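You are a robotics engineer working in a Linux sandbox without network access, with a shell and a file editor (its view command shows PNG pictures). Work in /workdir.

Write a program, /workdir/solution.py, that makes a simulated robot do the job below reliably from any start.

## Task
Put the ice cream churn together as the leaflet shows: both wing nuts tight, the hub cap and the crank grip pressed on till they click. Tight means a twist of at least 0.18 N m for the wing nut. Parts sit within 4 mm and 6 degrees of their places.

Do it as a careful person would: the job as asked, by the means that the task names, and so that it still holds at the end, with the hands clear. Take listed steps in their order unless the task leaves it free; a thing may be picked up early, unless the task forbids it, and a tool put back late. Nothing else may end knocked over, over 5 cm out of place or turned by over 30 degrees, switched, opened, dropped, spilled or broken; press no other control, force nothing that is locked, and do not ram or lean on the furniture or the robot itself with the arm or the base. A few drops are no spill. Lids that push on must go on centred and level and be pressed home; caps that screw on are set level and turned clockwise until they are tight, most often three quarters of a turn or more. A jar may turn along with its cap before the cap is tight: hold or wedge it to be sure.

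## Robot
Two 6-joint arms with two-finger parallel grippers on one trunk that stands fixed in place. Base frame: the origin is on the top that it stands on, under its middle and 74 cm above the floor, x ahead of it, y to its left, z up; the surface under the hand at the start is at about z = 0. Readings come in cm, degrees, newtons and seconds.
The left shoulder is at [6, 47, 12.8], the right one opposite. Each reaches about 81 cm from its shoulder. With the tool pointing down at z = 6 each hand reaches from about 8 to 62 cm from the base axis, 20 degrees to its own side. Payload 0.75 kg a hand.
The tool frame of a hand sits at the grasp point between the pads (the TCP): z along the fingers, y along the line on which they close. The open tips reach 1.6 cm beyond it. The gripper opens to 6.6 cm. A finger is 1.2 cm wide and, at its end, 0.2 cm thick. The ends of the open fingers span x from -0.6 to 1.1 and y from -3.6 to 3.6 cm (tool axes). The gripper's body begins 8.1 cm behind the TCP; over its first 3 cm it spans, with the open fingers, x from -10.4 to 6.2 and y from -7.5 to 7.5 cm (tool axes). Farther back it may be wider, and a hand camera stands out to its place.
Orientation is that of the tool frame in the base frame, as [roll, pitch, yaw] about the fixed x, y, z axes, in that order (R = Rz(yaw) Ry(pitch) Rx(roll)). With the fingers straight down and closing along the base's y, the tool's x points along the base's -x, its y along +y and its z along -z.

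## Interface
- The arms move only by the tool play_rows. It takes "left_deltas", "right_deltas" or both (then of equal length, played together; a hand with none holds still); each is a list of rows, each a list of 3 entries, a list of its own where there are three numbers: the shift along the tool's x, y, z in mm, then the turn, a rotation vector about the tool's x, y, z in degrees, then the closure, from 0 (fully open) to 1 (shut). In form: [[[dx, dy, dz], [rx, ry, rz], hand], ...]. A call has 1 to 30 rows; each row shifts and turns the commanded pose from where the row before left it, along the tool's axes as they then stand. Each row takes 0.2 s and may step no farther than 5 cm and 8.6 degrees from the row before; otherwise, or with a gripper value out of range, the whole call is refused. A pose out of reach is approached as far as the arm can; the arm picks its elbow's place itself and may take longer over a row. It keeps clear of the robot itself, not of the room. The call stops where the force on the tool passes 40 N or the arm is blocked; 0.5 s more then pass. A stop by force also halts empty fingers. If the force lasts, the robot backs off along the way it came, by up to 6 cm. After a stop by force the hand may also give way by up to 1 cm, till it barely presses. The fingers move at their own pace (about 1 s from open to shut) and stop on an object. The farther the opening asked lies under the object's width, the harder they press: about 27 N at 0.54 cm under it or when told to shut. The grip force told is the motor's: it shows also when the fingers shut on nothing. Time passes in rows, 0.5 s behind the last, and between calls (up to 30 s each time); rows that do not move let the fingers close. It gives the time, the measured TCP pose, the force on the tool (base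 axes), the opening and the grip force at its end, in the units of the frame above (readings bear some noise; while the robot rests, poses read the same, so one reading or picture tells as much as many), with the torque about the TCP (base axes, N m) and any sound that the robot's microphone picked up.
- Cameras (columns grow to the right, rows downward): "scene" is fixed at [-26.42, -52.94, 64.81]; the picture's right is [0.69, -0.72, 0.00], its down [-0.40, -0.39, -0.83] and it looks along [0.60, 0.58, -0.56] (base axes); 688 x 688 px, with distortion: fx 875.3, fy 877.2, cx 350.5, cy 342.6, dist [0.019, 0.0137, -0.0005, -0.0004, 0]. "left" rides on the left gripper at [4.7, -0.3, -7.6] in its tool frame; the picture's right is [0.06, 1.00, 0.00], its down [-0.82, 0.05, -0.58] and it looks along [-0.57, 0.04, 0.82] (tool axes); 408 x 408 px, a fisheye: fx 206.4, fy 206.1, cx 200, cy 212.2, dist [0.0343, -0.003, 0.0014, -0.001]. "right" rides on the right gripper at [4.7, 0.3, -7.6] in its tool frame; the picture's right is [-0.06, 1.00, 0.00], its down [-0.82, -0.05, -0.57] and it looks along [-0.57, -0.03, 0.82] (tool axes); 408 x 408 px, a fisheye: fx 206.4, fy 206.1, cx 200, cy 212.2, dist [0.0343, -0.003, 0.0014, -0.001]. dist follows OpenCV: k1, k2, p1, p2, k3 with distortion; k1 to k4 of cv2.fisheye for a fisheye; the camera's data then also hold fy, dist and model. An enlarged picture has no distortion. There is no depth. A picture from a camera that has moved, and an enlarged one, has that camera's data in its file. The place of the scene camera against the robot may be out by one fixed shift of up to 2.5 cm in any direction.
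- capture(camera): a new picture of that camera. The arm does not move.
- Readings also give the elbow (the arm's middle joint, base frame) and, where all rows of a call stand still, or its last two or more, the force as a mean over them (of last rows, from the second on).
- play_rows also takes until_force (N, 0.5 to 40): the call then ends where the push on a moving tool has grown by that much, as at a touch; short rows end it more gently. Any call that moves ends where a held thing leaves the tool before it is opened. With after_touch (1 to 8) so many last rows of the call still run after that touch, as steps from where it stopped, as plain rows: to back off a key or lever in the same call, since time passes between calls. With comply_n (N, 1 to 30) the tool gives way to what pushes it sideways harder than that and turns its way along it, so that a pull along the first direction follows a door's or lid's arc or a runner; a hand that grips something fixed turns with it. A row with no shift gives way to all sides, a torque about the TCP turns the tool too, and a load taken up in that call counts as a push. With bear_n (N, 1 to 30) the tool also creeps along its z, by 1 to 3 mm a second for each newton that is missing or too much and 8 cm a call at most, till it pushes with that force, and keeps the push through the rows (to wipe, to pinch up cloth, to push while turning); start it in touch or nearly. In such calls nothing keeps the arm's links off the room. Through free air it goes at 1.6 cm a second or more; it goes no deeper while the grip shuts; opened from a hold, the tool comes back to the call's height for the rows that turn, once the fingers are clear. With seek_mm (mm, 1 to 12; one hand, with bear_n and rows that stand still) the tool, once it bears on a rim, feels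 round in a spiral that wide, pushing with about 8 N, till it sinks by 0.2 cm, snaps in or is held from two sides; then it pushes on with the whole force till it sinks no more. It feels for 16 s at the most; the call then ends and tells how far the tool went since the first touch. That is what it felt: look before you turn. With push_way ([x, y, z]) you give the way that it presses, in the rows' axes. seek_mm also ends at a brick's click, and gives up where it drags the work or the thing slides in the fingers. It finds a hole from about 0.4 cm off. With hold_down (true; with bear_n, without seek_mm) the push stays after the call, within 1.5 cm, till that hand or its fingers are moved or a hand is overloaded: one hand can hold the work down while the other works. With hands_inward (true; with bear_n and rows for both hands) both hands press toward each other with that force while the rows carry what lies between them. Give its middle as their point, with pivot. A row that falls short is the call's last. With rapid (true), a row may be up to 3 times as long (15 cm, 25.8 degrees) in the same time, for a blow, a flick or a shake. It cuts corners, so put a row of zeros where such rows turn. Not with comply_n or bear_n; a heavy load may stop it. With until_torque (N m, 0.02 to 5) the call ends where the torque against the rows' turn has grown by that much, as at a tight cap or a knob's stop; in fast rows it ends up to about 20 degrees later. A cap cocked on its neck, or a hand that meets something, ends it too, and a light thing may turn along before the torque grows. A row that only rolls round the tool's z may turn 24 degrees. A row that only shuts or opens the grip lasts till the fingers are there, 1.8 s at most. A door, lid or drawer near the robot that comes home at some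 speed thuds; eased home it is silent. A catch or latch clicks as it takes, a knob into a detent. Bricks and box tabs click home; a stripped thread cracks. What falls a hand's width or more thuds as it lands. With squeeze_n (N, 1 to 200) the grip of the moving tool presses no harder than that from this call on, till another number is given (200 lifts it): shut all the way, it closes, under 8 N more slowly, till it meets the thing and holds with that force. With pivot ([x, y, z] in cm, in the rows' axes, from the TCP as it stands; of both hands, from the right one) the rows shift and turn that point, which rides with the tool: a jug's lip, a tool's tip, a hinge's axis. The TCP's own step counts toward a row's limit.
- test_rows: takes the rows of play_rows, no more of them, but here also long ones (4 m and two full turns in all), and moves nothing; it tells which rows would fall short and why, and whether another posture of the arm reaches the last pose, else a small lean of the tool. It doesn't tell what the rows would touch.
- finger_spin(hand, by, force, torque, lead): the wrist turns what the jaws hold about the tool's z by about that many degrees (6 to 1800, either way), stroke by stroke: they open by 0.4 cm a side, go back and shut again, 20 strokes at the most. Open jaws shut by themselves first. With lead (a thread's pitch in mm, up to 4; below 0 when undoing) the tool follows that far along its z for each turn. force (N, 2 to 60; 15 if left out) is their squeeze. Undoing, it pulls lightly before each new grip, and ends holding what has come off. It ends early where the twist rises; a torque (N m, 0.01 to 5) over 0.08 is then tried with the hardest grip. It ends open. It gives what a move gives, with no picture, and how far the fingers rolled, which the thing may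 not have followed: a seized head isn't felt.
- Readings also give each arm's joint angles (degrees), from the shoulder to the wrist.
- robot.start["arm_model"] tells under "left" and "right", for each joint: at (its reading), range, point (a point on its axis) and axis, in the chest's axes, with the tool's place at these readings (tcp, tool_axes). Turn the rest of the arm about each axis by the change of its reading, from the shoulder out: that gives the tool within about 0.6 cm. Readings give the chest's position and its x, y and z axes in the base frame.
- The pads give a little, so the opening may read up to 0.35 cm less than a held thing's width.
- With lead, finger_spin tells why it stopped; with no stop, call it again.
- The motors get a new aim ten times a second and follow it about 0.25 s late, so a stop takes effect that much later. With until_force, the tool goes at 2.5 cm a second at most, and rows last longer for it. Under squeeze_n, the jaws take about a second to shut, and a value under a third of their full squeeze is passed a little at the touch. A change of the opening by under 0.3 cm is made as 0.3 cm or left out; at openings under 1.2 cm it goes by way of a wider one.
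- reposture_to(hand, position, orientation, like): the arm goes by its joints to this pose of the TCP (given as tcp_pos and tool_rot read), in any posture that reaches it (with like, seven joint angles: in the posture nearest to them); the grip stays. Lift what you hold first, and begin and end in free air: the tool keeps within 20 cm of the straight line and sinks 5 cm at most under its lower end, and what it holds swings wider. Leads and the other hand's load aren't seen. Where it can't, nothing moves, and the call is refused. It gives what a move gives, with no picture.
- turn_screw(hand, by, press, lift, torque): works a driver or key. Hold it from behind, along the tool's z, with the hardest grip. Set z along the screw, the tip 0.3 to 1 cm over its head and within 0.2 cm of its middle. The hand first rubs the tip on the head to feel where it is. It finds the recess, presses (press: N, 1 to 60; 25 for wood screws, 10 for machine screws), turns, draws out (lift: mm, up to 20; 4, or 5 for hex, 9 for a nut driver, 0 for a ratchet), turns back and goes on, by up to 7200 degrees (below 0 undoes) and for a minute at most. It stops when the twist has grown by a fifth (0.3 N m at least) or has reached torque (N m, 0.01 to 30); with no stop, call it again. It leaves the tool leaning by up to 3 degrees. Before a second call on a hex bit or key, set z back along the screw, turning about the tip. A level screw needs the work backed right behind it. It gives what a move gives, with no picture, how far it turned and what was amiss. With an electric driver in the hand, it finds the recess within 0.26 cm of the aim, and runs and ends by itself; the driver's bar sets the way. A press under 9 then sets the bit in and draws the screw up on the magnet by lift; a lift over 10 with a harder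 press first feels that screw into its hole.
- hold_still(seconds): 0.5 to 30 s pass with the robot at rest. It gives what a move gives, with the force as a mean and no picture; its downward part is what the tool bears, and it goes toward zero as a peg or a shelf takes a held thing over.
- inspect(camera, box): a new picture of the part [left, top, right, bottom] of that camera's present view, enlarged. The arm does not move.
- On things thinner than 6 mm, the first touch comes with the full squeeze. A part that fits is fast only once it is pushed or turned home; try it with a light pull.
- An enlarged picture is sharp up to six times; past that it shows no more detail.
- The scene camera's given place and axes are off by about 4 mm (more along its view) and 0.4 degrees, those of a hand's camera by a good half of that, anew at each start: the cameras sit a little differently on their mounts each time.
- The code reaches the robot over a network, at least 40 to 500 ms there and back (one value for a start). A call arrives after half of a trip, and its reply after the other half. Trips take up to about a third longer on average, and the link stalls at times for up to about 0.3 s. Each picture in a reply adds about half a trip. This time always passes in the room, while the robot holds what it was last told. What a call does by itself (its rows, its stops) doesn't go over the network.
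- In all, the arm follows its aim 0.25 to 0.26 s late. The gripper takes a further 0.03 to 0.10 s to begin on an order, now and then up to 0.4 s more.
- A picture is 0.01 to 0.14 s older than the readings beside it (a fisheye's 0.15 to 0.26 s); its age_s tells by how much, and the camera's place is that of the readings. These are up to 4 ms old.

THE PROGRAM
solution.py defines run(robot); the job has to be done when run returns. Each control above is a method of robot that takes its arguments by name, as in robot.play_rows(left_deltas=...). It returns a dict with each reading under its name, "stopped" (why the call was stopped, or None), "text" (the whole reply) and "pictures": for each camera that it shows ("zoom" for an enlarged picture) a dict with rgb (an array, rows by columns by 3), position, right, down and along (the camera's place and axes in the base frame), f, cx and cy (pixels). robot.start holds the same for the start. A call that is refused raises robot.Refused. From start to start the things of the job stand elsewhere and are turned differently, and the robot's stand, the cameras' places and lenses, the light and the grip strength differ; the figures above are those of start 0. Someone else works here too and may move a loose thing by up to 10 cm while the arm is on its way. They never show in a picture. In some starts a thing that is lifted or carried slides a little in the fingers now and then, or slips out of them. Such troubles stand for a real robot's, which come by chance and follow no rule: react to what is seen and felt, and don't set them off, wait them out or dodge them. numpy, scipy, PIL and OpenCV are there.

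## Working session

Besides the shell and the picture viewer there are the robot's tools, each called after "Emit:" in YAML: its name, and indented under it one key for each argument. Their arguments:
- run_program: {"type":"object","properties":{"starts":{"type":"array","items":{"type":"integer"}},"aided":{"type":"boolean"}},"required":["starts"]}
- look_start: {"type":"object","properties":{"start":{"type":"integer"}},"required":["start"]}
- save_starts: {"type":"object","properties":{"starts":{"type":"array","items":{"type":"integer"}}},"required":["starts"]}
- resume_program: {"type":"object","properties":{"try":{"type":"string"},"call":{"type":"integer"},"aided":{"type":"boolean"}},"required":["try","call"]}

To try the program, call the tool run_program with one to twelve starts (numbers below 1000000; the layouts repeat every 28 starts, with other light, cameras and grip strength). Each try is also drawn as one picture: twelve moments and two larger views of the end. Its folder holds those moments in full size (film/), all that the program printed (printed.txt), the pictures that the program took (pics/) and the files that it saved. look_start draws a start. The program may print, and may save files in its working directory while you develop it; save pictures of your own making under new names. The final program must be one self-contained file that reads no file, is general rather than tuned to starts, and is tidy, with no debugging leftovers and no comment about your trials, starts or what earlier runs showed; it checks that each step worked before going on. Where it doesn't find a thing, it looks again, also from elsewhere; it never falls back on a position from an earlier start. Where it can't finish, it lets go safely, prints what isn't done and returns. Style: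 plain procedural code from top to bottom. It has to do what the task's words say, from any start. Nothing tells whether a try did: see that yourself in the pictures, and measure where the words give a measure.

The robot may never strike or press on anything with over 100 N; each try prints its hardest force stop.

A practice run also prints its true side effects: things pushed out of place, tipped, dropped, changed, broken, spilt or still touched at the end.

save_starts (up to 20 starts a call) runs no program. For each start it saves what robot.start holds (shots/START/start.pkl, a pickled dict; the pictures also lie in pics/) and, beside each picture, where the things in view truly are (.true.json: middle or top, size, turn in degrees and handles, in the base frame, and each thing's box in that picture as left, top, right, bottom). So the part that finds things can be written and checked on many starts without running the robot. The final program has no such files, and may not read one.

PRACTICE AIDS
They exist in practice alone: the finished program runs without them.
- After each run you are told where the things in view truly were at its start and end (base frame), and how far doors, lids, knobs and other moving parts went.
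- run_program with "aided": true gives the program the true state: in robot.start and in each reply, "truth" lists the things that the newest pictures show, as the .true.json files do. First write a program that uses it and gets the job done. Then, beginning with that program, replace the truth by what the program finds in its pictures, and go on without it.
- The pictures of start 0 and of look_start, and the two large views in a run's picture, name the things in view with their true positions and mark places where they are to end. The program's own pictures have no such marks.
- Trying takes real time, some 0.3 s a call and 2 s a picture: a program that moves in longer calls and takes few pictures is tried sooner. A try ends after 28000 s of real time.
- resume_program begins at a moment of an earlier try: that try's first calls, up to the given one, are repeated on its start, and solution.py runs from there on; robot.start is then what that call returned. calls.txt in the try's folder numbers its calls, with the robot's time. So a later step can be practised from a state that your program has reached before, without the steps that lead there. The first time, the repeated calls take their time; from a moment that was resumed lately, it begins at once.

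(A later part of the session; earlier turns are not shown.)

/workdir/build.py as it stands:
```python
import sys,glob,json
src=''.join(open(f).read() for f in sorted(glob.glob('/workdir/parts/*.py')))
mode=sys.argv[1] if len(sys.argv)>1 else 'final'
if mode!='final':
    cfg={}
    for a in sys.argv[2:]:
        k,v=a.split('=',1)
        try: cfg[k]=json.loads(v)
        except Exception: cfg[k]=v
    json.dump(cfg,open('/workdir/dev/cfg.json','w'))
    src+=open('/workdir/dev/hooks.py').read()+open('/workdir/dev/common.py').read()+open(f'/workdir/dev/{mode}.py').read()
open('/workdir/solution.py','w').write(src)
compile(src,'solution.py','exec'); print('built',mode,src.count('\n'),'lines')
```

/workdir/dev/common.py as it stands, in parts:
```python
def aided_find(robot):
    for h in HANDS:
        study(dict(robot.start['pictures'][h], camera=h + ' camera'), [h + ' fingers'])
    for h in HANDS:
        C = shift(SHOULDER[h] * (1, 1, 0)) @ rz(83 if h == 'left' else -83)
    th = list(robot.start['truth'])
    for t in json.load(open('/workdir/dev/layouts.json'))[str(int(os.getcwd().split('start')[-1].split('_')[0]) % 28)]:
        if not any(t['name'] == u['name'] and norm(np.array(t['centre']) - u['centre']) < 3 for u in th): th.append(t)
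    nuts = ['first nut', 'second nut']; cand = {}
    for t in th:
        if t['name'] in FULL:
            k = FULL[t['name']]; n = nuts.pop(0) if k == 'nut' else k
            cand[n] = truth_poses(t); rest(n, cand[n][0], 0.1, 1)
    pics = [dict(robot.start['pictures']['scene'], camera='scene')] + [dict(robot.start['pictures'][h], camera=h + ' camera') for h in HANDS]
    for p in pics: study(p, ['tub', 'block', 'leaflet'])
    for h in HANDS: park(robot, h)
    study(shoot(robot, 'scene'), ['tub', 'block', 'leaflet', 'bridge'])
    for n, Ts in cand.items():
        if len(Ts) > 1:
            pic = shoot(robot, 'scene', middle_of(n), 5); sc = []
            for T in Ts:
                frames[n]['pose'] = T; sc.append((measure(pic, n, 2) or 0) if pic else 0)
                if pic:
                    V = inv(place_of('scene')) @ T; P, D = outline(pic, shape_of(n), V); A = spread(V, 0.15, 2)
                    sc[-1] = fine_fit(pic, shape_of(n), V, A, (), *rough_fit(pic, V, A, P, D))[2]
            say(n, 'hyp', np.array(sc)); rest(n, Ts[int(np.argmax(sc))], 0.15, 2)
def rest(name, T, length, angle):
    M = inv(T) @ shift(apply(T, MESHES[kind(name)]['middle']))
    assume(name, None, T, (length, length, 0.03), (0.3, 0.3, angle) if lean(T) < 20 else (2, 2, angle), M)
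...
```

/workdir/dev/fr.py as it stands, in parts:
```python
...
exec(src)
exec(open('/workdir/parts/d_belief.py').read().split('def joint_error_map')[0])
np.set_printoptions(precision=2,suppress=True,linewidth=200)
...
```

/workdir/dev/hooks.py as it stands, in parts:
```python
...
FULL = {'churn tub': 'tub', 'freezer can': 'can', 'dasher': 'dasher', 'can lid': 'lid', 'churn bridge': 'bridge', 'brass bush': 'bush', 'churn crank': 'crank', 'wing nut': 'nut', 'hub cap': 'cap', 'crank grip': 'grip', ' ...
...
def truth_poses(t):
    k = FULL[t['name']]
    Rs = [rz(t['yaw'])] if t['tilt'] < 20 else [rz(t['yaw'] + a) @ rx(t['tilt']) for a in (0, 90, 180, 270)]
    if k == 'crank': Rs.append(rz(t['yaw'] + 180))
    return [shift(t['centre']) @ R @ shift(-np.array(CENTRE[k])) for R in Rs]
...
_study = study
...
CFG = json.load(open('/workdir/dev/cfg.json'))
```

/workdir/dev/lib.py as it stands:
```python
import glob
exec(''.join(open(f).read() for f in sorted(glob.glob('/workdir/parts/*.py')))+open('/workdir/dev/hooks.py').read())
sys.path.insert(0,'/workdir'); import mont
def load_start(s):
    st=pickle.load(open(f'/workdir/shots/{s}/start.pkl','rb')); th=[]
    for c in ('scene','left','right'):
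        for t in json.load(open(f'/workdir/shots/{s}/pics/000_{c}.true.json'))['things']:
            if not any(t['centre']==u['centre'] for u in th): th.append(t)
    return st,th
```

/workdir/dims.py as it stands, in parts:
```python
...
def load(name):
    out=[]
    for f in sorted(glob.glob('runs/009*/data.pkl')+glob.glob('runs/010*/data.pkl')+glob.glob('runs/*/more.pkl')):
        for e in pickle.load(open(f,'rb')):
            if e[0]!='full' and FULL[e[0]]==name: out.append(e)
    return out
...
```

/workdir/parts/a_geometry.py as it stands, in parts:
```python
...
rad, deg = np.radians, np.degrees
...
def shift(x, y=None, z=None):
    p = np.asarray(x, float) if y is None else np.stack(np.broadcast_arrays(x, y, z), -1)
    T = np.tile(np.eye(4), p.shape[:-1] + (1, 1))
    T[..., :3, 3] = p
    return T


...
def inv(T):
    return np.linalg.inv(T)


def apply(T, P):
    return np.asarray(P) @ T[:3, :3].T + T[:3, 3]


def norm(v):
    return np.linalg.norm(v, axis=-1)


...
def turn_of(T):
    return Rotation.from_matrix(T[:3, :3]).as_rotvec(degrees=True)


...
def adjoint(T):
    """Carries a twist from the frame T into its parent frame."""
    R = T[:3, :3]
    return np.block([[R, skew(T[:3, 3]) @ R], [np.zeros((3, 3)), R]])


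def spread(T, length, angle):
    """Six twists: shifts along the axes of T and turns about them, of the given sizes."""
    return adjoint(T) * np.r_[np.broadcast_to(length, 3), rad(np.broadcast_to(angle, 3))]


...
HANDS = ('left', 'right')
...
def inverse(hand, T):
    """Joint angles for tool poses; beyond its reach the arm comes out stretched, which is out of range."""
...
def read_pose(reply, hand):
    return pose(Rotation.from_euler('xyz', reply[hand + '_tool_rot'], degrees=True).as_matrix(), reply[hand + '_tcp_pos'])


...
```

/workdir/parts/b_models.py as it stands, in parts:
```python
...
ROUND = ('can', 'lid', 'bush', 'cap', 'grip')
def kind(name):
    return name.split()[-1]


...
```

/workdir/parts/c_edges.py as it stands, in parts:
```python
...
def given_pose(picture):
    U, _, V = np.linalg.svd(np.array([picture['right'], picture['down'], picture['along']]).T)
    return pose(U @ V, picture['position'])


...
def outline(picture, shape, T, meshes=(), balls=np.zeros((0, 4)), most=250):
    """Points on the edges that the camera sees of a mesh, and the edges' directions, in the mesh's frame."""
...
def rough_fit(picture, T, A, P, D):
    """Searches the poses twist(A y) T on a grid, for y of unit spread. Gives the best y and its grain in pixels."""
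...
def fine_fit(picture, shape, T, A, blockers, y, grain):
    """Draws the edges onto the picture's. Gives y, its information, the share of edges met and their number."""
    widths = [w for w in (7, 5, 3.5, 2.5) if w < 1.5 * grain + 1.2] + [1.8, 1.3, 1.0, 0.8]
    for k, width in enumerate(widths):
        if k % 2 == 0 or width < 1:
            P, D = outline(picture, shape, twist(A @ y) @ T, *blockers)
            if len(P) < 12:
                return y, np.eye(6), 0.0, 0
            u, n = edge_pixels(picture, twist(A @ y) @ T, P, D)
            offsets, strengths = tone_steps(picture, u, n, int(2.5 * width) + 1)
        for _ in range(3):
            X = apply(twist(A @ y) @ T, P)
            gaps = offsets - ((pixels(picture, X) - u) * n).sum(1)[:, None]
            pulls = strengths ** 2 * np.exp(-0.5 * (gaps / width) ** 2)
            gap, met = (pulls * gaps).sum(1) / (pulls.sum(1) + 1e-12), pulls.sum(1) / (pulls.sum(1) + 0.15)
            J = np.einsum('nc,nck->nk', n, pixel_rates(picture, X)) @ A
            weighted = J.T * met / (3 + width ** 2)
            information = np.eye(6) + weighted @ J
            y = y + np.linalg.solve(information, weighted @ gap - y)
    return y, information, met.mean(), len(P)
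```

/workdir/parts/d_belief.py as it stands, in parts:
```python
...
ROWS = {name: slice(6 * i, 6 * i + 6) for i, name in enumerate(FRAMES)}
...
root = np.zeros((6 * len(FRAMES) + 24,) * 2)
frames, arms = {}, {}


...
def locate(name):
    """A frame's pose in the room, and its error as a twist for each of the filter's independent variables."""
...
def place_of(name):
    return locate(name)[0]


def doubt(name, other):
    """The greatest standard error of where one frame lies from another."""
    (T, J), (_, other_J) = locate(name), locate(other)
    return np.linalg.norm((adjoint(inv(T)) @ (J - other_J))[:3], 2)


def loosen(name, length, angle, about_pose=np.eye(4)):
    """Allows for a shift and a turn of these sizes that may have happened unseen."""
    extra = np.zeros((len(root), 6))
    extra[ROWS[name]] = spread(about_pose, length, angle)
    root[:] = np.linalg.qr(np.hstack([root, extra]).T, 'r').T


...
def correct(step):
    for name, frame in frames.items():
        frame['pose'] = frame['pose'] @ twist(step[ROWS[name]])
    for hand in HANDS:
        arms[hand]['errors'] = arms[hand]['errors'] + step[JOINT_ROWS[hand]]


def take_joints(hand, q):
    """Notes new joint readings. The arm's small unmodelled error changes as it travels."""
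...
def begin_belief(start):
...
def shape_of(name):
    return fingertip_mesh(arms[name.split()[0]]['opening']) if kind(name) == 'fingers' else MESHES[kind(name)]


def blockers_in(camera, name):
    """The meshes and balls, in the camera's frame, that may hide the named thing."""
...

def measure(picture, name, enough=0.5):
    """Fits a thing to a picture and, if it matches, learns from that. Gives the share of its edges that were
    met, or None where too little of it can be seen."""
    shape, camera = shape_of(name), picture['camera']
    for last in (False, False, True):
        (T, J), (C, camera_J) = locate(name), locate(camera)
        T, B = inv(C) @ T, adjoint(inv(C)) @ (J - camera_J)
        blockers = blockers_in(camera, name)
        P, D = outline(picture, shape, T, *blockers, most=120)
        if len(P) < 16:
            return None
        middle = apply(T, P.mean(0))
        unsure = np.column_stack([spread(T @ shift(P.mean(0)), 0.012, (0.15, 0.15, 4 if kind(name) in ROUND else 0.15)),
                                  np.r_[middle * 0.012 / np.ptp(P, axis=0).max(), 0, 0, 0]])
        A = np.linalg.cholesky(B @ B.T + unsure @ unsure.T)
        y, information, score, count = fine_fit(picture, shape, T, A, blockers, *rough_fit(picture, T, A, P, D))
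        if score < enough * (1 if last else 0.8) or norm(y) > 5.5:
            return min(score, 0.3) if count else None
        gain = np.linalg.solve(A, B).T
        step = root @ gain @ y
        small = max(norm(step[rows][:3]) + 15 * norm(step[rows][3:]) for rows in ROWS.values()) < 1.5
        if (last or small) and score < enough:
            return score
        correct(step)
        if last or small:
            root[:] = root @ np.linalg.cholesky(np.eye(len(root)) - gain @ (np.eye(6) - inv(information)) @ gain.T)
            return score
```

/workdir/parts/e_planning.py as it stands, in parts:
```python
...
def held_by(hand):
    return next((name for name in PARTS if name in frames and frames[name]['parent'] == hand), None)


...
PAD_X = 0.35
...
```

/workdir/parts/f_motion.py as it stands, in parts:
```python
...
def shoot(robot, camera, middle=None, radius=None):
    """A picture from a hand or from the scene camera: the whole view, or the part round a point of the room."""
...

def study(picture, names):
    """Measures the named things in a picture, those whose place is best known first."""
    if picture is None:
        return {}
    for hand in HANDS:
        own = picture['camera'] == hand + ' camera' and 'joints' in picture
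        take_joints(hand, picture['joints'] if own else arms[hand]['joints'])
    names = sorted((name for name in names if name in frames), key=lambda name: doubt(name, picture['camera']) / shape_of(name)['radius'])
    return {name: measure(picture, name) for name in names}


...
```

View /workdir/pics/a.png

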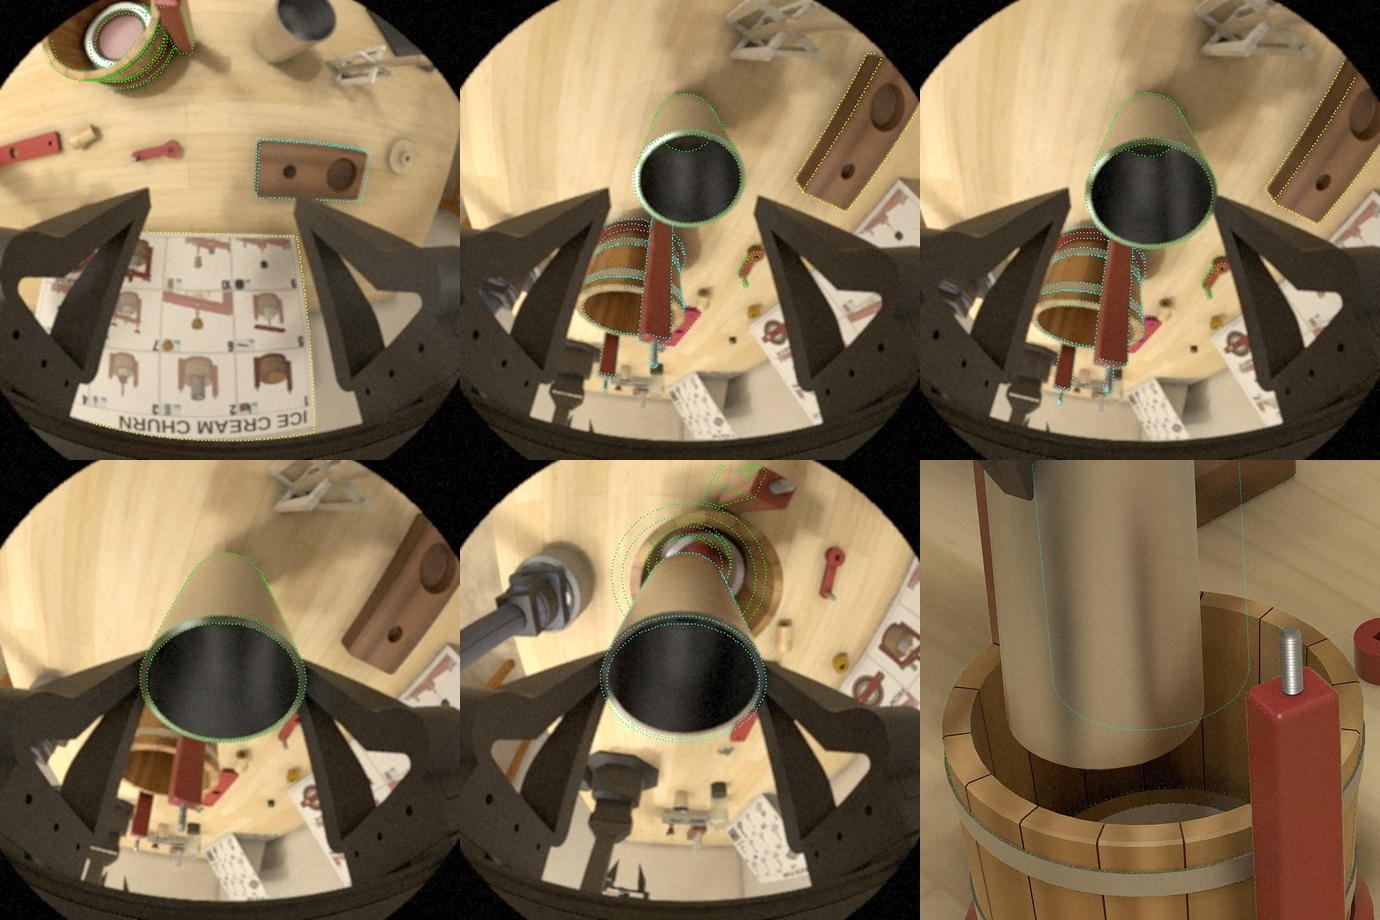

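```bash
cd /workdir; cat > dev/t4.py <<'EOF'
exec(open('/workdir/dev/lib.py').read()); exec(open('/workdir/dev/common.py').read())
CFG['sheets']=False
for s in (0,9):
    st,th=load_start(s); begin_belief(st)
    truth,out=pickle.load(open(f'/workdir/runs/011_start{s}/cal.pkl','rb'))
    for t in th:
        if FULL.get(t['name']) in('tub','block','bridge','crank'): rest(FULL[t['name']],truth_poses(t)[0],0.3,1)
    for h in HANDS: _study(dict(st['pictures'][h],camera=h+' camera'),[h+' fingers'])
    for c,p in st['pictures'].items(): print(_study(dict(p,camera=c if c=='scene' else c+' camera'),['tub','block','bridge']))
    for h in HANDS: arms[h]['joints']=np.array([83 if h=='left' else -83,-12,105,0,85,0.])
    for e in out:
        if e[0]!='cal' or e[4]: continue
        h=e[1]; p=dict(e[3],camera=h+' camera'); p['joints']=inverse(h,given_pose(p)@inv(arms[h]['given_mount'])); arms[h]['opening']=6.6
        take_joints(h,p['joints']); A=inv(place_of('tub'))@place_of(h); d=doubt(h,'tub')
        r=_study(p,['tub','block','bridge']); B=inv(place_of('tub'))@place_of(h)
        print(h,'doubt %.2f'%d,'innov',(B-A)[:3,3],turn_of(B@inv(A)),{k:round(float(v),2) for k,v in r.items() if v is not None},p['joints']-inverse(h,read_pose(e[2],h)))
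        if h=='right': arms['left']['joints']=np.array([83,-12,105,0,85,0.])
    for h in HANDS: print(h,arms[h]['errors'],frames[h+' stand']['pose'][:3,3],turn_of(frames[h+' stand']['pose']))
EOF
python dev/t4.py | cut -c1-200 | awk 'NR<20 || (NR>29 && NR<40) || NR>54 && NR<75 || NR>111'
```

```text
{'tub': np.float64(0.7503227022324032), 'bridge': np.float64(0.833753627381402), 'block': np.float64(0.7795127526300172)}
{'tub': np.float64(0.7332063772277408), 'bridge': np.float64(0.8160133050370444), 'block': np.float64(0.7744320710003436)}
{'tub': np.float64(0.713195764865239), 'block': np.float64(0.7175262918786639), 'bridge': np.float64(0.8040981270554879)}
left doubt 0.23 innov [-0.24  0.09 -0.21] [-0.15  0.41  0.1 ] {'tub': 0.73, 'bridge': 0.79} [-0.21 -0.09 -0.01 -0.07 -0.04 -0.21]
left doubt 0.28 innov [-0.12  0.02 -0.23] [-0.01  0.28 -0.02] {'tub': 0.73, 'bridge': 0.74} [-0.21  0.07 -0.14 -0.23  0.01 -0.26]
left doubt 0.11 innov [-0.07  0.01 -0.05] [-0.08  0.05  0.05] {'tub': 0.75, 'bridge': 0.72} [-0.27  0.09 -0.22 -0.07  0.11 -0.21]
left doubt 0.08 innov [-0.04  0.   -0.01] [-0.01 -0.04  0.05] {'tub': 0.74, 'bridge': 0.77} [-0.23  0.07 -0.2  -0.17  0.08 -0.27]
left doubt 0.17 innov [ 0.01  0.03 -0.09] [-0.16 -0.04  0.04] {'tub': 0.7, 'block': 0.75, 'bridge': 0.76} [-0.33 -0.15  0.04 -0.09  0.03 -0.34]
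left doubt 0.14 innov [-0.01 -0.03  0.03] [-0.09 -0.13 -0.  ] {'tub': 0.72, 'block': 0.74} [ 0.   -0.01 -0.03 -0.09  0.01  0.01]
left doubt 0.13 innov [-0.12 -0.1  -0.08] [0.05 0.02 0.07] {'tub': 0.75, 'bridge': 0.75, 'block': 0.72} [-0.05  0.52 -1.02 -0.14  0.37 -0.19]
left doubt 0.08 innov [ 0.01  0.01 -0.03] [ 0.02 -0.03 -0.06] {'tub': 0.72, 'bridge': 0.79, 'block': 0.72} [-0.18  0.13 -0.23 -0.1   0.04 -0.24]
left doubt 0.10 innov [-0.03 -0.07 -0.01] [-0.06  0.02  0.01] {'tub': 0.71, 'block': 0.79, 'bridge': 0.73} [-0.25  0.1  -0.2  -0.09  0.07 -0.19]
left doubt 0.09 innov [ 0.02  0.05 -0.05] [ 0.07  0.02 -0.02] {'tub': 0.69, 'bridge': 0.77, 'block': 0.74} [-0.22 -0.04  0.05 -0.22 -0.   -0.24]
left doubt 0.10 innov [-0.02 -0.06  0.  ] [-0.07  0.    0.06] {'tub': 0.7, 'block': 0.78, 'bridge': 0.69} [-0.06  0.08 -0.13 -0.   -0.02 -0.11]
left doubt 0.08 innov [ 0.02 -0.02 -0.01] [-0.05  0.09 -0.1 ] {'tub': 0.77, 'block': 0.7, 'bridge': 0.6} [-0.   -0.05  0.01 -0.   -0.05 -0.03]
left doubt 0.09 innov [-0.02  0.    0.02] [0.02 0.03 0.04] {'tub': 0.67, 'block': 0.59, 'bridge': 0.79} [-0.14  0.11 -0.19 -0.09 -0.   -0.13]
left doubt 0.08 innov [ 0.01 -0.02 -0.  ] [ 0.02 -0.06 -0.01] {'tub': 0.7, 'block': 0.63, 'bridge': 0.74} [-0.1   0.04 -0.15 -0.01  0.01 -0.14]
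left doubt 0.09 innov [ 0.02 -0.06  0.06] [-0.02 -0.1  -0.03] {'tub': 0.75, 'block': 0.79, 'bridge': 0.7} [ 0.06 -0.12  0.15 -0.02 -0.02  0.08]
left doubt 0.08 innov [-0.04 -0.01 -0.01] [-0.06  0.08  0.03] {'tub': 0.77, 'bridge': 0.69, 'block': 0.66} [-0.23  0.14 -0.22 -0.11 -0.01 -0.25]
right doubt 0.35 innov [-0.11 -0.03 -0.24] [ 0.09 -0.12  0.01] {'tub': 0.75, 'block': 0.78} [-0.1   0.07 -0.1   0.16  0.12 -0.04]
right doubt 0.24 innov [ 0.08  0.03 -0.15] [-0.06 -0.28  0.09] {'tub': 0.74, 'bridge': 0.81, 'block': 0.77} [-0.1  -0.01  0.04  0.23 -0.04 -0.18]
right doubt 0.12 innov [ 0.03 -0.02 -0.06] [-0.15 -0.13  0.01] {'tub': 0.74, 'bridge': 0.74, 'block': 0.8} [-0.04 -0.01  0.    0.03 -0.09 -0.09]
right doubt 0.08 innov [ 0.03  0.01 -0.01] [ 0.01 -0.03  0.03] {'tub': 0.76, 'bridge': 0.65, 'block': 0.78} [-0.05  0.03 -0.08  0.07 -0.08 -0.05]
right doubt 0.09 innov [-0.02 -0.   -0.04] [-0.01  0.03  0.02] {'tub': 0.76, 'block': 0.7} [-0.09  0.01 -0.04  0.18  0.02 -0.15]
right doubt 0.09 innov [0.05 0.01 0.03] [0.03 0.06 0.01] {'tub': 0.75, 'bridge': 0.81, 'block': 0.8} [-0.07  0.21 -0.35  0.17  0.28 -0.04]
right doubt 0.11 innov [-0.01 -0.    0.02] [-0.    0.02  0.06] {'tub': 0.78, 'bridge': 0.66, 'block': 0.77} [-0.06 -0.24  0.53  0.12 -0.33  0.04]
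right doubt 0.08 innov [ 0.   -0.   -0.03] [-0.01  0.   -0.  ] {'tub': 0.78, 'bridge': 0.67, 'block': 0.77} [-0.04  0.04 -0.13  0.07  0.02  0.  ]
right doubt 0.15 innov [ 0.05 -0.03  0.  ] [-0.02 -0.03 -0.02] {'tub': 0.74, 'bridge': 0.65, 'block': 0.75} [-0.19  0.05 -0.01  0.33  0.07 -0.35]
right doubt 0.09 innov [-0.01  0.01  0.  ] [ 0.   -0.06 -0.04] {'tub': 0.74, 'bridge': 0.63, 'block': 0.82} [-0.09  0.03 -0.06  0.21  0.1  -0.12]
right doubt 0.08 innov [-0.01  0.03 -0.  ] [ 0.01  0.02 -0.06] {'tub': 0.74, 'bridge': 0.85, 'block': 0.78} [ 0.05  0.01  0.01 -0.1  -0.    0.08]
left [ 0.08 -0.    0.49 -0.28  3.55  2.07  0.    0.1   0.08  0.11  0.25 -0.  ] [1.42 0.15 0.04] [ 0.27 -0.64  0.  ]
right [-0.62 -0.16 -0.29  2.55 -0.93 -2.13  0.    0.07  0.28 -0.02  0.21  0.  ] [-0.27 -0.4  -0.07] [-0.12 -0.36 -0.01]
{'tub': np.float64(0.7696038808775513), 'block': np.float64(0.7603846792187132), 'bridge': np.float64(0.7592018884879096)}
{'tub': None, 'bridge': np.float64(0.7506925270299669), 'block': None}
{'tub': np.float64(0.7809059420077069), 'block': np.float64(0.5950524809223096), 'bridge': np.float64(0.7650356386802991)}
left doubt 0.44 innov [ 0.03  0.09 -0.06] [-0.1  -0.12 -0.13] {'tub': 0.71, 'bridge': 0.76} [ 0.15 -0.03  0.03  0.01 -0.04  0.12]
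left doubt 0.17 innov [ 0.03  0.15 -0.02] [ 0.17  0.07 -0.06] {'tub': 0.77, 'bridge': 0.7} [ 0.17 -0.1   0.07  0.   -0.1   0.06]
left doubt 0.09 innov [ 0.07  0.01 -0.01] [0.03 0.09 0.04] {'tub': 0.74, 'bridge': 0.73} [ 0.15 -0.    0.    0.06 -0.08  0.13]
left doubt 0.19 innov [ 0.07  0.09 -0.04] [-0.06  0.01 -0.02] {'tub': 0.71, 'block': 0.74, 'bridge': 0.79} [ 0.25  0.06 -0.1   0.01 -0.03  0.18]
left doubt 0.14 innov [ 0.07 -0.    0.03] [ 0.04 -0.05  0.04] {'tub': 0.73, 'block': 0.77, 'bridge': 0.67} [ 0.1  -0.01 -0.02  0.02  0.05  0.05]
left doubt 0.12 innov [-0.03  0.02 -0.01] [-0.01 -0.   -0.02] {'tub': 0.76, 'block': 0.65, 'bridge': 0.74} [ 0.07  0.   -0.08  0.02  0.02  0.02]
left doubt 0.09 innov [-0.02  0.01 -0.03] [-0.    0.04  0.03] {'tub': 0.75} [ 0.12 -0.12  0.1   0.03 -0.02  0.09]
left doubt 0.10 innov [0.01 0.03 0.01] [ 0.03 -0.1   0.1 ] {'tub': 0.73, 'block': 0.8, 'bridge': 0.74} [ 0.08 -0.05  0.03  0.12 -0.01  0.03]
left doubt 0.09 innov [-0. -0. -0.] [-0.06 -0.01 -0.08] {'tub': 0.72, 'block': 0.77, 'bridge': 0.81} [ 0.12  0.04 -0.12  0.03 -0.03  0.05]
left doubt 0.10 innov [ 0.04  0.   -0.02] [ 0.06 -0.07  0.09] {'tub': 0.72, 'block': 0.8, 'bridge': 0.73} [ 0.13 -0.07  0.   -0.03  0.05  0.15]
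left doubt 0.08 innov [-0.   -0.03 -0.03] [ 0.03 -0.04 -0.04] {'tub': 0.77, 'block': 0.78} [ 0.02  0.04 -0.07 -0.05  0.01  0.01]
left doubt 0.09 innov [-0.02 -0.01 -0.01] [-0.02 -0.04  0.03] {'tub': 0.7, 'block': 0.71, 'bridge': 0.75} [ 0.03 -0.08  0.05  0.09 -0.02  0.05]
left doubt 0.08 innov [ 0.01 -0.01  0.  ] [-0.04  0.04  0.04] {'tub': 0.75, 'block': 0.7, 'bridge': 0.75} [ 0.08 -0.03  0.01 -0.01  0.03  0.  ]
left doubt 0.09 innov [0.01 0.03 0.03] [0.05 0.01 0.03] {'tub': 0.76, 'block': 0.81, 'bridge': 0.73} [ 0.06  0.04 -0.11 -0.1   0.06  0.08]
right doubt 0.08 innov [-0.02  0.01 -0.02] [ 0.03  0.06 -0.04] {'tub': 0.72, 'bridge': 0.62, 'block': 0.66} [ 0.03  0.02 -0.01  0.01  0.    0.  ]
left [-0.49 -0.1  -0.04  1.65 -0.02 -2.    0.   -0.04  0.18  0.19  0.31 -0.  ] [-0.15 -0.06  0.13] [ 0.15 -0.2  -0.01]
right [ 0.91 -0.03  0.48 -2.48 -0.3   1.65  0.    0.01  0.3  -0.09  0.12 -0.  ] [ 0.29 -0.11  0.04] [-0.26 -0.6   0.01]
```

```bash
cd /workdir; python - <<'EOF'
p='parts/d_belief.py'; s=open(p).read()
a=s.index("def measure(")
s=s[:a]+'''def snapshot():
    return root.copy(), {name: dict(frame) for name, frame in frames.items()}, [arms[hand]['errors'] for hand in HANDS]


def go_back(saved):
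    root[:] = saved[0]
    frames.clear()
    frames.update({name: dict(frame) for name, frame in saved[1].items()})
    for hand, errors in zip(HANDS, saved[2]):
        arms[hand]['errors'] = errors


def measure(picture, name, enough=MATCH, slack=None):
    """Fits a thing to a picture and, if it matches, learns from that. Gives the share of its edges that were met, or
    None where too little of it shows. With slack (the arguments of loosen) it allows for more than was expected."""
    shape, camera, saved = shape_of(name), picture['camera'], snapshot()
    if slack:
        loosen(*slack)
    for last in (False, False, True):
        (T, J), (C, camera_J) = locate(name), locate(camera)
        T, B = inv(C) @ T, adjoint(inv(C)) @ (J - camera_J)
        blockers = blockers_in(camera, name)
        P, D = outline(picture, shape, T, *blockers, most=120)
        score = None
        if len(P) < 16:
            break
        middle, size = apply(T, P.mean(0)), np.ptp(P, axis=0).max()
        blur = 0.008 + 0.25 * norm(middle) / picture['f']
        tipping = 0.1 + deg(blur / size)
        unsure = np.column_stack([spread(T @ shift(P.mean(0)), blur, (tipping, tipping, 4 if kind(name) in ROUND else tipping)),
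                                  np.r_[middle * blur / size, 0, 0, 0]])
        A = np.linalg.cholesky(B @ B.T + unsure @ unsure.T)
        y, information, score = fine_fit(picture, shape, T, A, blockers, *rough_fit(picture, T, A, P, D))
        if score is None or norm(y) > 5:
            score = score and min(score, 0.3)
            break
        gain = np.linalg.solve(A, B).T
        step = root @ gain @ y
        done = last or max(norm(step[rows][:3]) + 15 * norm(step[rows][3:]) for rows in ROWS.values()) < 1.5
        if score < enough * (1 if done else 0.8):
            break
        correct(step)
        if done:
            root[:] = root @ np.linalg.cholesky(np.eye(len(root)) - gain @ (np.eye(6) - inv(information)) @ gain.T)
            return score
    go_back(saved)
    return score
'''
s=s.replace("frames, arms = {}, {}","frames, arms = {}, {}\nMATCH = 0.52")
open(p,'w').write(s)
p='parts/c_edges.py'; s=open(p).read()
s=s.replace("return y, np.eye(6), 0.0, 0","return y, np.eye(6), None").replace("return y, information, met.mean(), len(P)","return y, information, float(met.mean())").replace("Gives y, its information, the share of edges met and their number.","Gives y, its information and the share of edges met.")
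open(p,'w').write(s)
p='parts/f_motion.py'; s=open(p).read()
a=s.index("def study(")
s=s[:a]+'''def grip_point(name):
    """The point between the pads, with the tool's axes, in the frame of a held part."""
    return inv(frames[name]['pose']) @ shift(PAD_X, 0, 1)


def study(picture, names):
    """Measures the named things in a picture, those whose place is best known first. Where one does not match,
    it may have slid in the fingers, or the hand may be farther off than expected."""
    if picture is None:
        return {}
    camera, scores = picture['camera'], {}
    for hand in HANDS:
        take_joints(hand, picture['joints'] if camera == hand + ' camera' and 'joints' in picture else arms[hand]['joints'])
    names = [name for name in names if name in frames]
    for name in sorted(names, key=lambda name: doubt(name, camera) / shape_of(name)['radius']):
        scores[name] = measure(picture, name)
        if scores[name] is None or scores[name] >= MATCH or camera == 'scene':
            continue
        if frames[name]['parent'] in HANDS:
            scores[name] = measure(picture, name, MATCH + 0.05, (name, (0.4, 0.1, 0.4), (3, 10, 6), grip_point(name)))
        elif name == 'tub':
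            scores[name] = measure(picture, name, MATCH + 0.08, (frames[camera]['parent'], 0.6, 1.5, shift(0, 0, -8)))
    return scores


def look(robot, hand, names, middle, radius, scene=True):
    """Measures things with a hand's camera and the scene camera. Gives the best match of each."""
    if held_by(hand):
        loosen(held_by(hand), (0.08, 0.015, 0.08), (0.5, 1.5, 1), grip_point(held_by(hand)))
    pictures = [shoot(robot, hand), shoot(robot, hand, middle, radius), shoot(robot, 'scene', middle, radius + 2) if scene else None]
    scores = [study(picture, names) for picture in pictures]
    return {name: max(score.get(name) or 0 for score in scores) for name in names}
'''
open(p,'w').write(s)
p='dev/common.py'; s=open(p).read()
s=s.replace("['tub', 'block', 'leaflet'])","['tub', 'block'])").replace("['tub', 'block', 'leaflet', 'bridge']","['tub', 'block', 'bridge']").replace("*rough_fit(pic, V, A, P, D))[2]","*rough_fit(pic, V, A, P, D))[2] or 0")
s=s.replace("rest(n, cand[n][0], 0.1, 1)","rest(n, cand[n][0], 0.3, 1)")
open(p,'w').write(s)
EOF
python build.py x1 'parts=["can"]'
```

```text
built x1 1242 lines
```

Emit:
run_program:
  starts: [0]
  aided: true

```text
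start 0: the program ran to its end; ended at 72 s after 65 calls; force stops 0; side effects: none; picture: runs/015_start0/film.png
truly, at the start (base frame, cm): churn tub middle [18.2, 3.6, 8.8], turned -101.0 degrees; freezer can middle [18.9, 22.7, 5.8], turned 106.0 degrees; dasher middle [21.3, 32.6, 9.0], turned 75.0 degrees; can lid middle [32.7, 47.0, 1.2], turned 127.0 degrees; churn bridge middle [30.9, -17.5, 0.6], turned -90.0 degrees; brass bush middle [42.4, -5.4, 1.1], turned 62.0 degrees; churn crank middle [34.3, 7.0, 1.4], turned -81.0 degrees; wing nut middle [10.4, -13.3, 0.8], turned 101.0 degrees; wing nut middle [29.9, -31.1, 0.8], turned -150.0 degrees; hub cap middle [46.0, -20.8, 0.9], turned 79.0 degrees; crank grip middle [30.8, -3.4, 1.2], turned 109.0 degrees; dasher block middle [36.8, 29.5, 1.2], turned -90.0 degrees; ice cream churn leaflet middle [56.8, 7.0, 13.3], turned -93.0 degrees; pump collar middle [32.8, -49.0, 1.7], turned -90.0 degrees
truly, at the end (base frame, cm): churn tub middle [18.2, 3.6, 8.8], turned -101.0 degrees; freezer can middle [18.1, 3.6, 7.6], turned 94.0 degrees; dasher middle [21.3, 32.6, 9.0], turned 75.0 degrees; can lid middle [32.7, 47.0, 1.2], turned 127.0 degrees; churn bridge middle [30.9, -17.5, 0.6], turned -90.0 degrees; brass bush middle [42.4, -5.4, 1.1], turned 62.0 degrees; churn crank middle [34.3, 7.0, 1.4], turned -81.0 degrees; wing nut middle [10.4, -13.3, 0.8], turned 101.0 degrees; wing nut middle [29.9, -31.1, 0.8], turned -150.0 degrees; hub cap middle [46.0, -20.8, 0.9], turned 79.0 degrees; crank grip middle [30.8, -3.4, 1.2], turned 109.0 degrees; pump stand middle [27.3, -75.0, 1.5], turned -90.0 degrees; dosing cup middle [23.3, -56.0, 2.6], turned -90.0 degrees; square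 pump jar middle [34.8, -58.0, 5.3], turned -84.0 degrees; pump barrel middle [34.8, -89.0, 6.1], turned -90.0 degrees; dasher block middle [36.8, 29.5, 1.2], turned -90.0 degrees
```

```bash
cd /workdir; cat $(ls -d runs/* | tail -1)/log.txt | cut -c1-260 | tail -n +11
```

```text
[7] == checkpoint found sim 13 s, real 15 s
[7] can cost 2.4078686327329453 left tilt 10.000000000000028 -0.17364817766693028 plan s 0.6901149749755859
[13]   pic 7 left camera f206 tub 0.68 block 0.77 bridge 0.70 can 0.70 crank 0.68
[13]   pic 8 left camera f700 can 0.74
[13]   pic 9 scene f5249 block 0.77 can 0.71
[16]   pic 10 left camera f206 tub 0.70 can 0.72 block 0.77 bridge 0.62 crank 0.63
[16]   pic 11 left camera f587 tub 0.67 can 0.76
[22]   pic 12 left camera f206 can 0.71
[22]   pic 13 left camera f256 can 0.75
[22]   pic 14 scene f4025 can 0.70
[22] in hand vs plan [ 0.07  0.01 -0.03] [-0.   -0.02  0.51] open 5.85
[22] == checkpoint can taken sim 33 s, real 33 s
[32]   pic 15 left camera f206 tub 0.72 can 0.70
[32]   pic 16 left camera f581 tub 0.57 can 0.79
[32]   pic 17 scene f4497 tub 0.61 can 0.79
[32] rel [ 0.05 -0.26 11.01] [0.   0.44 1.29] doubt 0.03602039205252549
[32]    truth can [18.0, 3.5, 16.7] yaw 95.0 tilt 0 | belief-truth [-0.08  0.05  0.11] yaw -84 tilt 0.5
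[40]   pic 18 left camera f206 tub 0.71 can 0.71
[40]   pic 19 left camera f559 tub 0.59 can 0.80
[40]   pic 20 scene f4469 tub 0.61 can 0.78
[40] rel [ 0.19 -0.07 10.41] [-0.09 -0.07  0.08] doubt 0.032608189716947365
[40]    truth can [18.1, 3.4, 16.1] yaw 94.0 tilt 0 | belief-truth [-0.02  0.02  0.11] yaw -86 tilt 0.1
[43]   z 10.00 miss [ 0.03 -0.02  0.05] F [-0.2, -0.9, 0.1]
[44]   z 9.60 miss [0.02 0.05 0.15] F [-0.1, -2.4, -0.3]
[45]   z 9.20 miss [0.03 0.01 0.19] F [0.4, -0.8, 1.0]
[46]   z 8.80 miss [ 0.03  0.04 -0.14] F [-0.4, -1.8, 1.2]
[47]   z 7.80 miss [ 0.03  0.1  -0.06] F [1.1, -1.0, 0.1]
[48]   z 6.80 miss [ 0.01  0.16 -0.12] F [0.7, -1.3, 0.0]
[49]   z 5.80 miss [-0.01  0.15  0.05] F [0.5, -0.9, 0.6]
[50]   z 4.80 miss [0.04 0.1  0.09] F [0.9, -1.6, 0.0]
[51]   z 3.80 miss [ 0.07 -0.02  0.18] F [0.3, -1.1, -0.4]
[52]   z 2.80 miss [ 0.03 -0.04  0.11] F [-0.1, -1.2, -0.6]
[53]   z 2.40 miss [0.   0.09 0.06] F [0.0, -0.5, 0.9]
[54]   z 2.00 miss [0.01 0.15 0.06] F [-0.2, 2.1, -1.5]
[55]   z 1.60 miss [ 0.06 -0.07  0.25] F [0.3, 0.7, 9.0]
[56]   z 1.20 miss [ 0.08 -0.18  0.66] F [-0.7, 0.6, 12.2]
[59]   pic 21 left camera f206 tub 0.69 can 0.71
[59]   pic 22 left camera f420 tub 0.54 can 0.80
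[59]   pic 23 scene f4563 tub 0.59 can 0.81
[59]    truth can [18.2, 3.4, 7.6] yaw 94.0 tilt 1 | belief-truth [-0.02  0.05  0.06] yaw -86 tilt 0.6
[59] rel [0.1  0.   1.86]
[65]   pic 24 left camera f206 tub 0.70 can 0.69
[65]   pic 25 left camera f582 tub 0.58 can 0.74
[65]   pic 26 scene f4566 tub 0.61 can 0.80
[65]    truth can [18.1, 3.6, 7.6] yaw 94.0 tilt 0 | belief-truth [ 0.02 -0.03  0.02] yaw -86 tilt 0.3
[65] rel [ 0.04 -0.05  1.82] 0.261972353801837
[65] == checkpoint can sim 72 s, real 81 s
[65] == checkpoint end sim 72 s, real 81 s
```

```bash
cd /workdir; tail -3 runs/015_start0/calls.txt | cut -c1-200; sed -i "s/^SEAT=.*/SEAT={'can':(1.8,10.4),'dasher':(2.0,13.8),'lid':(12.7,20.4),'bridge':(15.4,20.4),'bush':(15.5,20.4)}/" dev/x1.py; python build.py x1 'parts=["dasher","lid"]' resume=/workdir/runs/015_start0/ck_can.pkl
```

```text
63 71.6 s capture
64 71.8 s inspect
65 72.0 s inspect
built x1 1242 lines
```

Emit:
resume_program:
  try: "015_start0"
  call: 65
  aided: true

```text
start 0: the program ran to its end; ended at 185 s after 120 calls; force stops 0; side effects: none; picture: runs/016_start0/film.png
truly, at the start (base frame, cm): churn tub middle [18.2, 3.6, 8.8], turned -101.0 degrees; freezer can middle [18.9, 22.7, 5.8], turned 106.0 degrees; dasher middle [21.3, 32.6, 9.0], turned 75.0 degrees; can lid middle [32.7, 47.0, 1.2], turned 127.0 degrees; churn bridge middle [30.9, -17.5, 0.6], turned -90.0 degrees; brass bush middle [42.4, -5.4, 1.1], turned 62.0 degrees; churn crank middle [34.3, 7.0, 1.4], turned -81.0 degrees; wing nut middle [10.4, -13.3, 0.8], turned 101.0 degrees; wing nut middle [29.9, -31.1, 0.8], turned -150.0 degrees; hub cap middle [46.0, -20.8, 0.9], turned 79.0 degrees; crank grip middle [30.8, -3.4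, 1.2], turned 109.0 degrees; dasher block middle [36.8, 29.5, 1.2], turned -90.0 degrees; ice cream churn leaflet middle [56.8, 7.0, 13.3], turned -93.0 degrees; pump collar middle [32.8, -49.0, 1.7], turned -90.0 degrees
truly, at the end (base frame, cm): churn tub middle [18.2, 3.6, 8.8], turned -101.0 degrees; freezer can middle [18.2, 3.5, 7.6], turned 93.0 degrees; dasher middle [18.1, 3.4, 11.2], turned 78.0 degrees; can lid middle [18.2, 3.4, 13.9], turned 50.0 degrees; churn bridge middle [30.9, -17.5, 0.6], turned -90.0 degrees; brass bush middle [42.4, -5.4, 1.1], turned 62.0 degrees; churn crank middle [34.3, 7.0, 1.4], turned -81.0 degrees; wing nut middle [10.4, -13.3, 0.8], turned 101.0 degrees; wing nut middle [29.9, -31.1, 0.8], turned -150.0 degrees; crank grip middle [30.8, -3.4, 1.2], turned 109.0 degrees; pump stand middle [27.3, -75.0, 1.5], turned -90.0 degrees; dosing cup middle [23.3, -56.0, 2.6], turned -90.0 degrees; square pump jar middle [34.8, -58.0, 5.3], turned -84.0 degrees; pump barrel middle [34.8, -89.0, 6.1], turned -90.0 degrees; dasher block middle [36.8, 29.5, 1.2], turned -90.0 degrees; pump collar middle [32.8, -49.0, 1.7], turned -90.0 degrees
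```

```bash
cd /workdir; cat $(ls -d runs/* | tail -1)/log.txt | cut -c1-220
```

```text
[65] dasher cost 0.8953020773657567 left tilt 20.0 -0.3420201433256689 plan s 0.8417394161224365
[71]   pic 1 left camera f206 tub 0.65 block 0.72 dasher 0.59
[71]   pic 2 left camera f719 dasher 0.55 block 0.79
[71]   pic 3 scene f5257 dasher 0.63
[74]   pic 4 left camera f206 dasher 0.61 tub 0.65 block 0.72
[74]   pic 5 left camera f601 dasher 0.58 block 0.76
[80]   pic 6 left camera f206 dasher 0.61
[80]   pic 7 left camera f95 dasher 0.60
[80]   pic 8 scene f3266 dasher 0.68
[80] in hand vs plan [-0.1  -0.   -0.08] [ 0.09 -0.22  0.18] open 0.88
[80] == checkpoint dasher taken sim 86 s, real 66 s
[89]   pic 9 left camera f206 tub 0.73 can 0.61 dasher 0.64
[89]   pic 10 left camera f565 tub 0.68 dasher 0.59 can 0.73
[89]   pic 11 scene f4398 tub 0.62 dasher 0.68 can 0.77
[89] rel [ 0.04 -0.07 14.71] [0.06 0.13 0.06] doubt 0.03231341101974295
[89]    truth dasher [18.1, 3.6, 23.7] yaw 79.0 tilt 0 | belief-truth [-0.02 -0.04  0.01] yaw -101 tilt 0.2
[93]   pic 12 left camera f206 tub 0.72 can 0.61 dasher 0.63
[93]   pic 13 left camera f545 tub 0.69 can 0.73 dasher 0.59
[93]   pic 14 scene f4398 tub 0.62 dasher 0.67 can 0.77
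[93] rel [ 0.18  0.04 13.86] [ 0.17 -0.37 -0.19] doubt 0.029062494155595506
[93]    truth dasher [18.2, 3.5, 22.8] yaw 79.0 tilt 0 | belief-truth [-0.03 -0.01  0.05] yaw -101 tilt 0.5
[100]   z 13.40 miss [ 0.02 -0.08  0.04] F [0.7, -5.3, 0.5]
[101]   z 13.00 miss [ 0.02 -0.13  0.1 ] F [-0.1, -5.5, 1.2]
[102]   z 12.60 miss [ 0.02 -0.17  0.19] F [0.0, -4.7, 1.8]
[103]   z 12.20 miss [-0.   -0.06  0.24] F [1.0, -4.2, 0.8]
[104]   z 11.20 miss [ 0.   -0.07  0.07] F [-0.2, -4.3, 1.7]
[105]   z 10.20 miss [ 0.02 -0.05 -0.04] F [1.9, -5.4, 1.5]
[106]   z 9.20 miss [0.02 0.02 0.11] F [1.5, -4.9, 0.6]
[107]   z 8.20 miss [ 0.05 -0.07  0.04] F [0.7, -4.5, 0.6]
[108]   z 7.20 miss [ 0.07 -0.17  0.01] F [0.7, -3.6, 1.0]
[109]   z 6.20 miss [ 0.13 -0.16  0.28] F [1.0, -2.7, 0.4]
[110]   z 5.20 miss [ 0.02 -0.21  0.1 ] F [0.1, -1.1, 0.0]
[111]   z 4.20 miss [-0.01 -0.19  0.11] F [0.0, -0.3, 0.5]
[112]   z 3.20 miss [ 0.04 -0.08 -0.  ] F [-0.1, -0.5, 0.6]
[113]   z 2.80 miss [ 0.04 -0.08  0.07] F [0.0, 0.4, 1.2]
[114]   z 2.40 miss [ 0.04 -0.07  0.21] F [0.6, -1.0, 0.1]
[115]   z 2.00 miss [ 0.02 -0.04  0.23] F [1.1, -0.8, 0.6]
[116]   z 1.60 miss [ 0.16 -0.32  0.6 ] F [-0.3, -0.2, 8.8]
[117]   z 1.20 miss [ 0.29 -0.54  0.97] F [-0.1, 0.4, 12.9]
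[120]   pic 15 left camera f206 tub 0.73 can 0.72 dasher 0.59
[120]   pic 16 left camera f411 tub 0.65 can 0.76 dasher 0.60
[120]   pic 17 scene f4464 tub 0.60 can 0.30 dasher 0.50
[120]    truth dasher [18.3, 3.3, 11.2] yaw 78.0 tilt 1 | belief-truth [-0.06  0.07 -0.03] yaw -102 tilt 0.9
[120] rel [ 0.09 -0.01  2.17]
[126]   pic 18 left camera f206 tub 0.71 can 0.70 dasher 0.64
[126]   pic 19 left camera f560 tub 0.66 can 0.77 dasher 0.65
[126]   pic 20 scene f4464 tub 0.61 can 0.74 dasher 0.69
[126]    truth dasher [18.1, 3.4, 11.2] yaw 79.0 tilt 0 | belief-truth [ 0.    0.04 -0.02] yaw -101 tilt 0.3
[126]    truth can [18.2, 3.5, 7.6] yaw 93.0 tilt 0 | belief-truth [-0.06  0.04  0.04] yaw -88 tilt 0.3
[126] rel [ 0.18 -0.03  2.18] 0.320696715567461
[126] == checkpoint dasher sim 127 s, real 112 s
[126] lid cost 2.431905164688242 left tilt 10.000000000000028 -0.17364817766693028 plan s 0.6203887462615967
[132]   pic 21 left camera f206 block 0.75 lid 0.68
[132]   pic 22 left camera f732 lid 0.65
[132]   pic 23 scene f5249 block 0.79 lid 0.70
[135]   pic 24 left camera f206 block 0.80 lid 0.67
[135]   pic 25 left camera f636 lid 0.64
[144]   pic 26 left camera f206 lid 0.55
[144]   pic 27 left camera f529 lid 0.53
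[144]   pic 28 scene f5253 lid 0.62
[144] in hand vs plan [-0.08 -0.01 -0.02] [ 0.14 -0.1   1.2 ] open 2.28
[144] == checkpoint lid taken sim 146 s, real 127 s
[152]   pic 29 left camera f206 tub 0.74 dasher 0.59 can 0.62 lid 0.58
[152]   pic 30 left camera f400 tub 0.69 dasher 0.58 can 0.73 lid 0.64
[152]   pic 31 scene f4215 tub 0.68 dasher 0.72 can 0.79 lid 0.71
[152] rel [ 0.05 -0.13 21.56] [-0.19 -0.25  0.33] doubt 0.03329998785855601
[152]    truth lid [18.1, 3.6, 22.7] yaw 50.0 tilt 0 | belief-truth [-0.05 -0.01  0.01] yaw -86 tilt 0.3
[156]   pic 32 left camera f206 tub 0.71 dasher 0.60 can 0.61 lid 0.59
[156]   pic 33 left camera f374 tub 0.69 dasher 0.61 can 0.72 lid 0.63
[156]   pic 34 scene f4215 tub 0.69 dasher 0.72 can 0.79 lid 0.71
[156] rel [ 0.1  -0.08 20.53] [-0.21 -0.26 -0.08] doubt 0.029154110694817142
[156]    truth lid [18.1, 3.5, 21.7] yaw 50.0 tilt 0 | belief-truth [-0.01  0.03 -0.02] yaw -86 tilt 0.3
[163]   z 20.00 miss [-0.04 -0.04  0.27] F [1.4, -3.8, 1.1]
[164]   z 19.60 miss [-0.01 -0.11  0.06] F [0.8, -3.4, 1.5]
[165]   z 19.20 miss [ 0.   -0.13  0.28] F [2.2, -4.5, 1.6]
[166]   z 18.80 miss [ 0.03 -0.21  0.49] F [1.6, -2.7, 1.4]
[167]   z 17.80 miss [ 0.02 -0.14  0.11] F [1.2, -3.1, 1.0]
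[168]   z 16.80 miss [ 0.02 -0.13  0.19] F [0.8, -3.1, 0.9]
[169]   z 15.80 miss [-0.03 -0.1   0.29] F [-0.1, -1.6, 1.1]
[170]   z 14.80 miss [-0.03 -0.1   0.09] F [-0.3, -0.6, 2.0]
[171]   z 13.80 miss [-0.02 -0.15  0.18] F [0.1, -0.5, 2.1]
[172]   z 13.40 miss [-0.01 -0.18  0.15] F [0.6, 0.2, 1.6]
[173]   z 13.00 miss [-0.02 -0.14  0.05] F [0.4, -0.4, 1.3]
[174]   z 12.60 miss [ 0.09 -0.15  0.25] F [-0.3, 1.6, 3.3]
[175]   z 12.20 miss [ 0.11 -0.29  0.51] F [-0.7, 2.7, 8.7]
[176]   z 11.80 miss [ 0.1  -0.35  0.91] F [0.8, 1.1, 13.1]
[179]   pic 35 left camera f206 tub 0.71 dasher 0.43 can 0.51 lid 0.58
[179]   pic 36 left camera f339 tub 0.68 dasher 0.33 can 0.43 lid 0.64
[179]   pic 37 scene f4367 tub 0.61 dasher 0.12 can 0.22 lid 0.72
[179]    truth lid [18.2, 3.2, 13.9] yaw 50.0 tilt 1 | belief-truth [ 0.   -0.01  0.04] yaw -86 tilt 1.3
[179] rel [ 0.38  0.08 12.79]
[185]   pic 38 left camera f206 tub 0.72 dasher 0.60 can 0.58 lid 0.66
[185]   pic 39 left camera f509 tub 0.67 dasher 0.69 can 0.75 lid 0.70
[185]   pic 40 scene f4367 tub 0.63 dasher 0.74 can 0.68 lid 0.75
[185]    truth lid [18.2, 3.4, 13.9] yaw 50.0 tilt 0 | belief-truth [-0.02  0.05 -0.01] yaw -85 tilt 0.1
[185]    truth can [18.2, 3.5, 7.6] yaw 93.0 tilt 0 | belief-truth [-0.06  0.03  0.05] yaw -88 tilt 0.2
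[185]    truth dasher [18.1, 3.4, 11.2] yaw 78.0 tilt 0 | belief-truth [-0.    0.04 -0.  ] yaw -101 tilt 0.1
[185] rel [ 0.16  0.01 12.74] 0.10503568453826187
[185] == checkpoint lid sim 184 s, real 179 s
[185] == checkpoint end sim 184 s, real 179 s
```

```bash
cd /workdir; python build.py x1 'parts=["bridge","bush"]' resume=/workdir/runs/016_start0/ck_lid.pkl; tail -1 runs/016_start0/calls.txt
```

```text
built x1 1242 lines
185 184.4 s inspect
```

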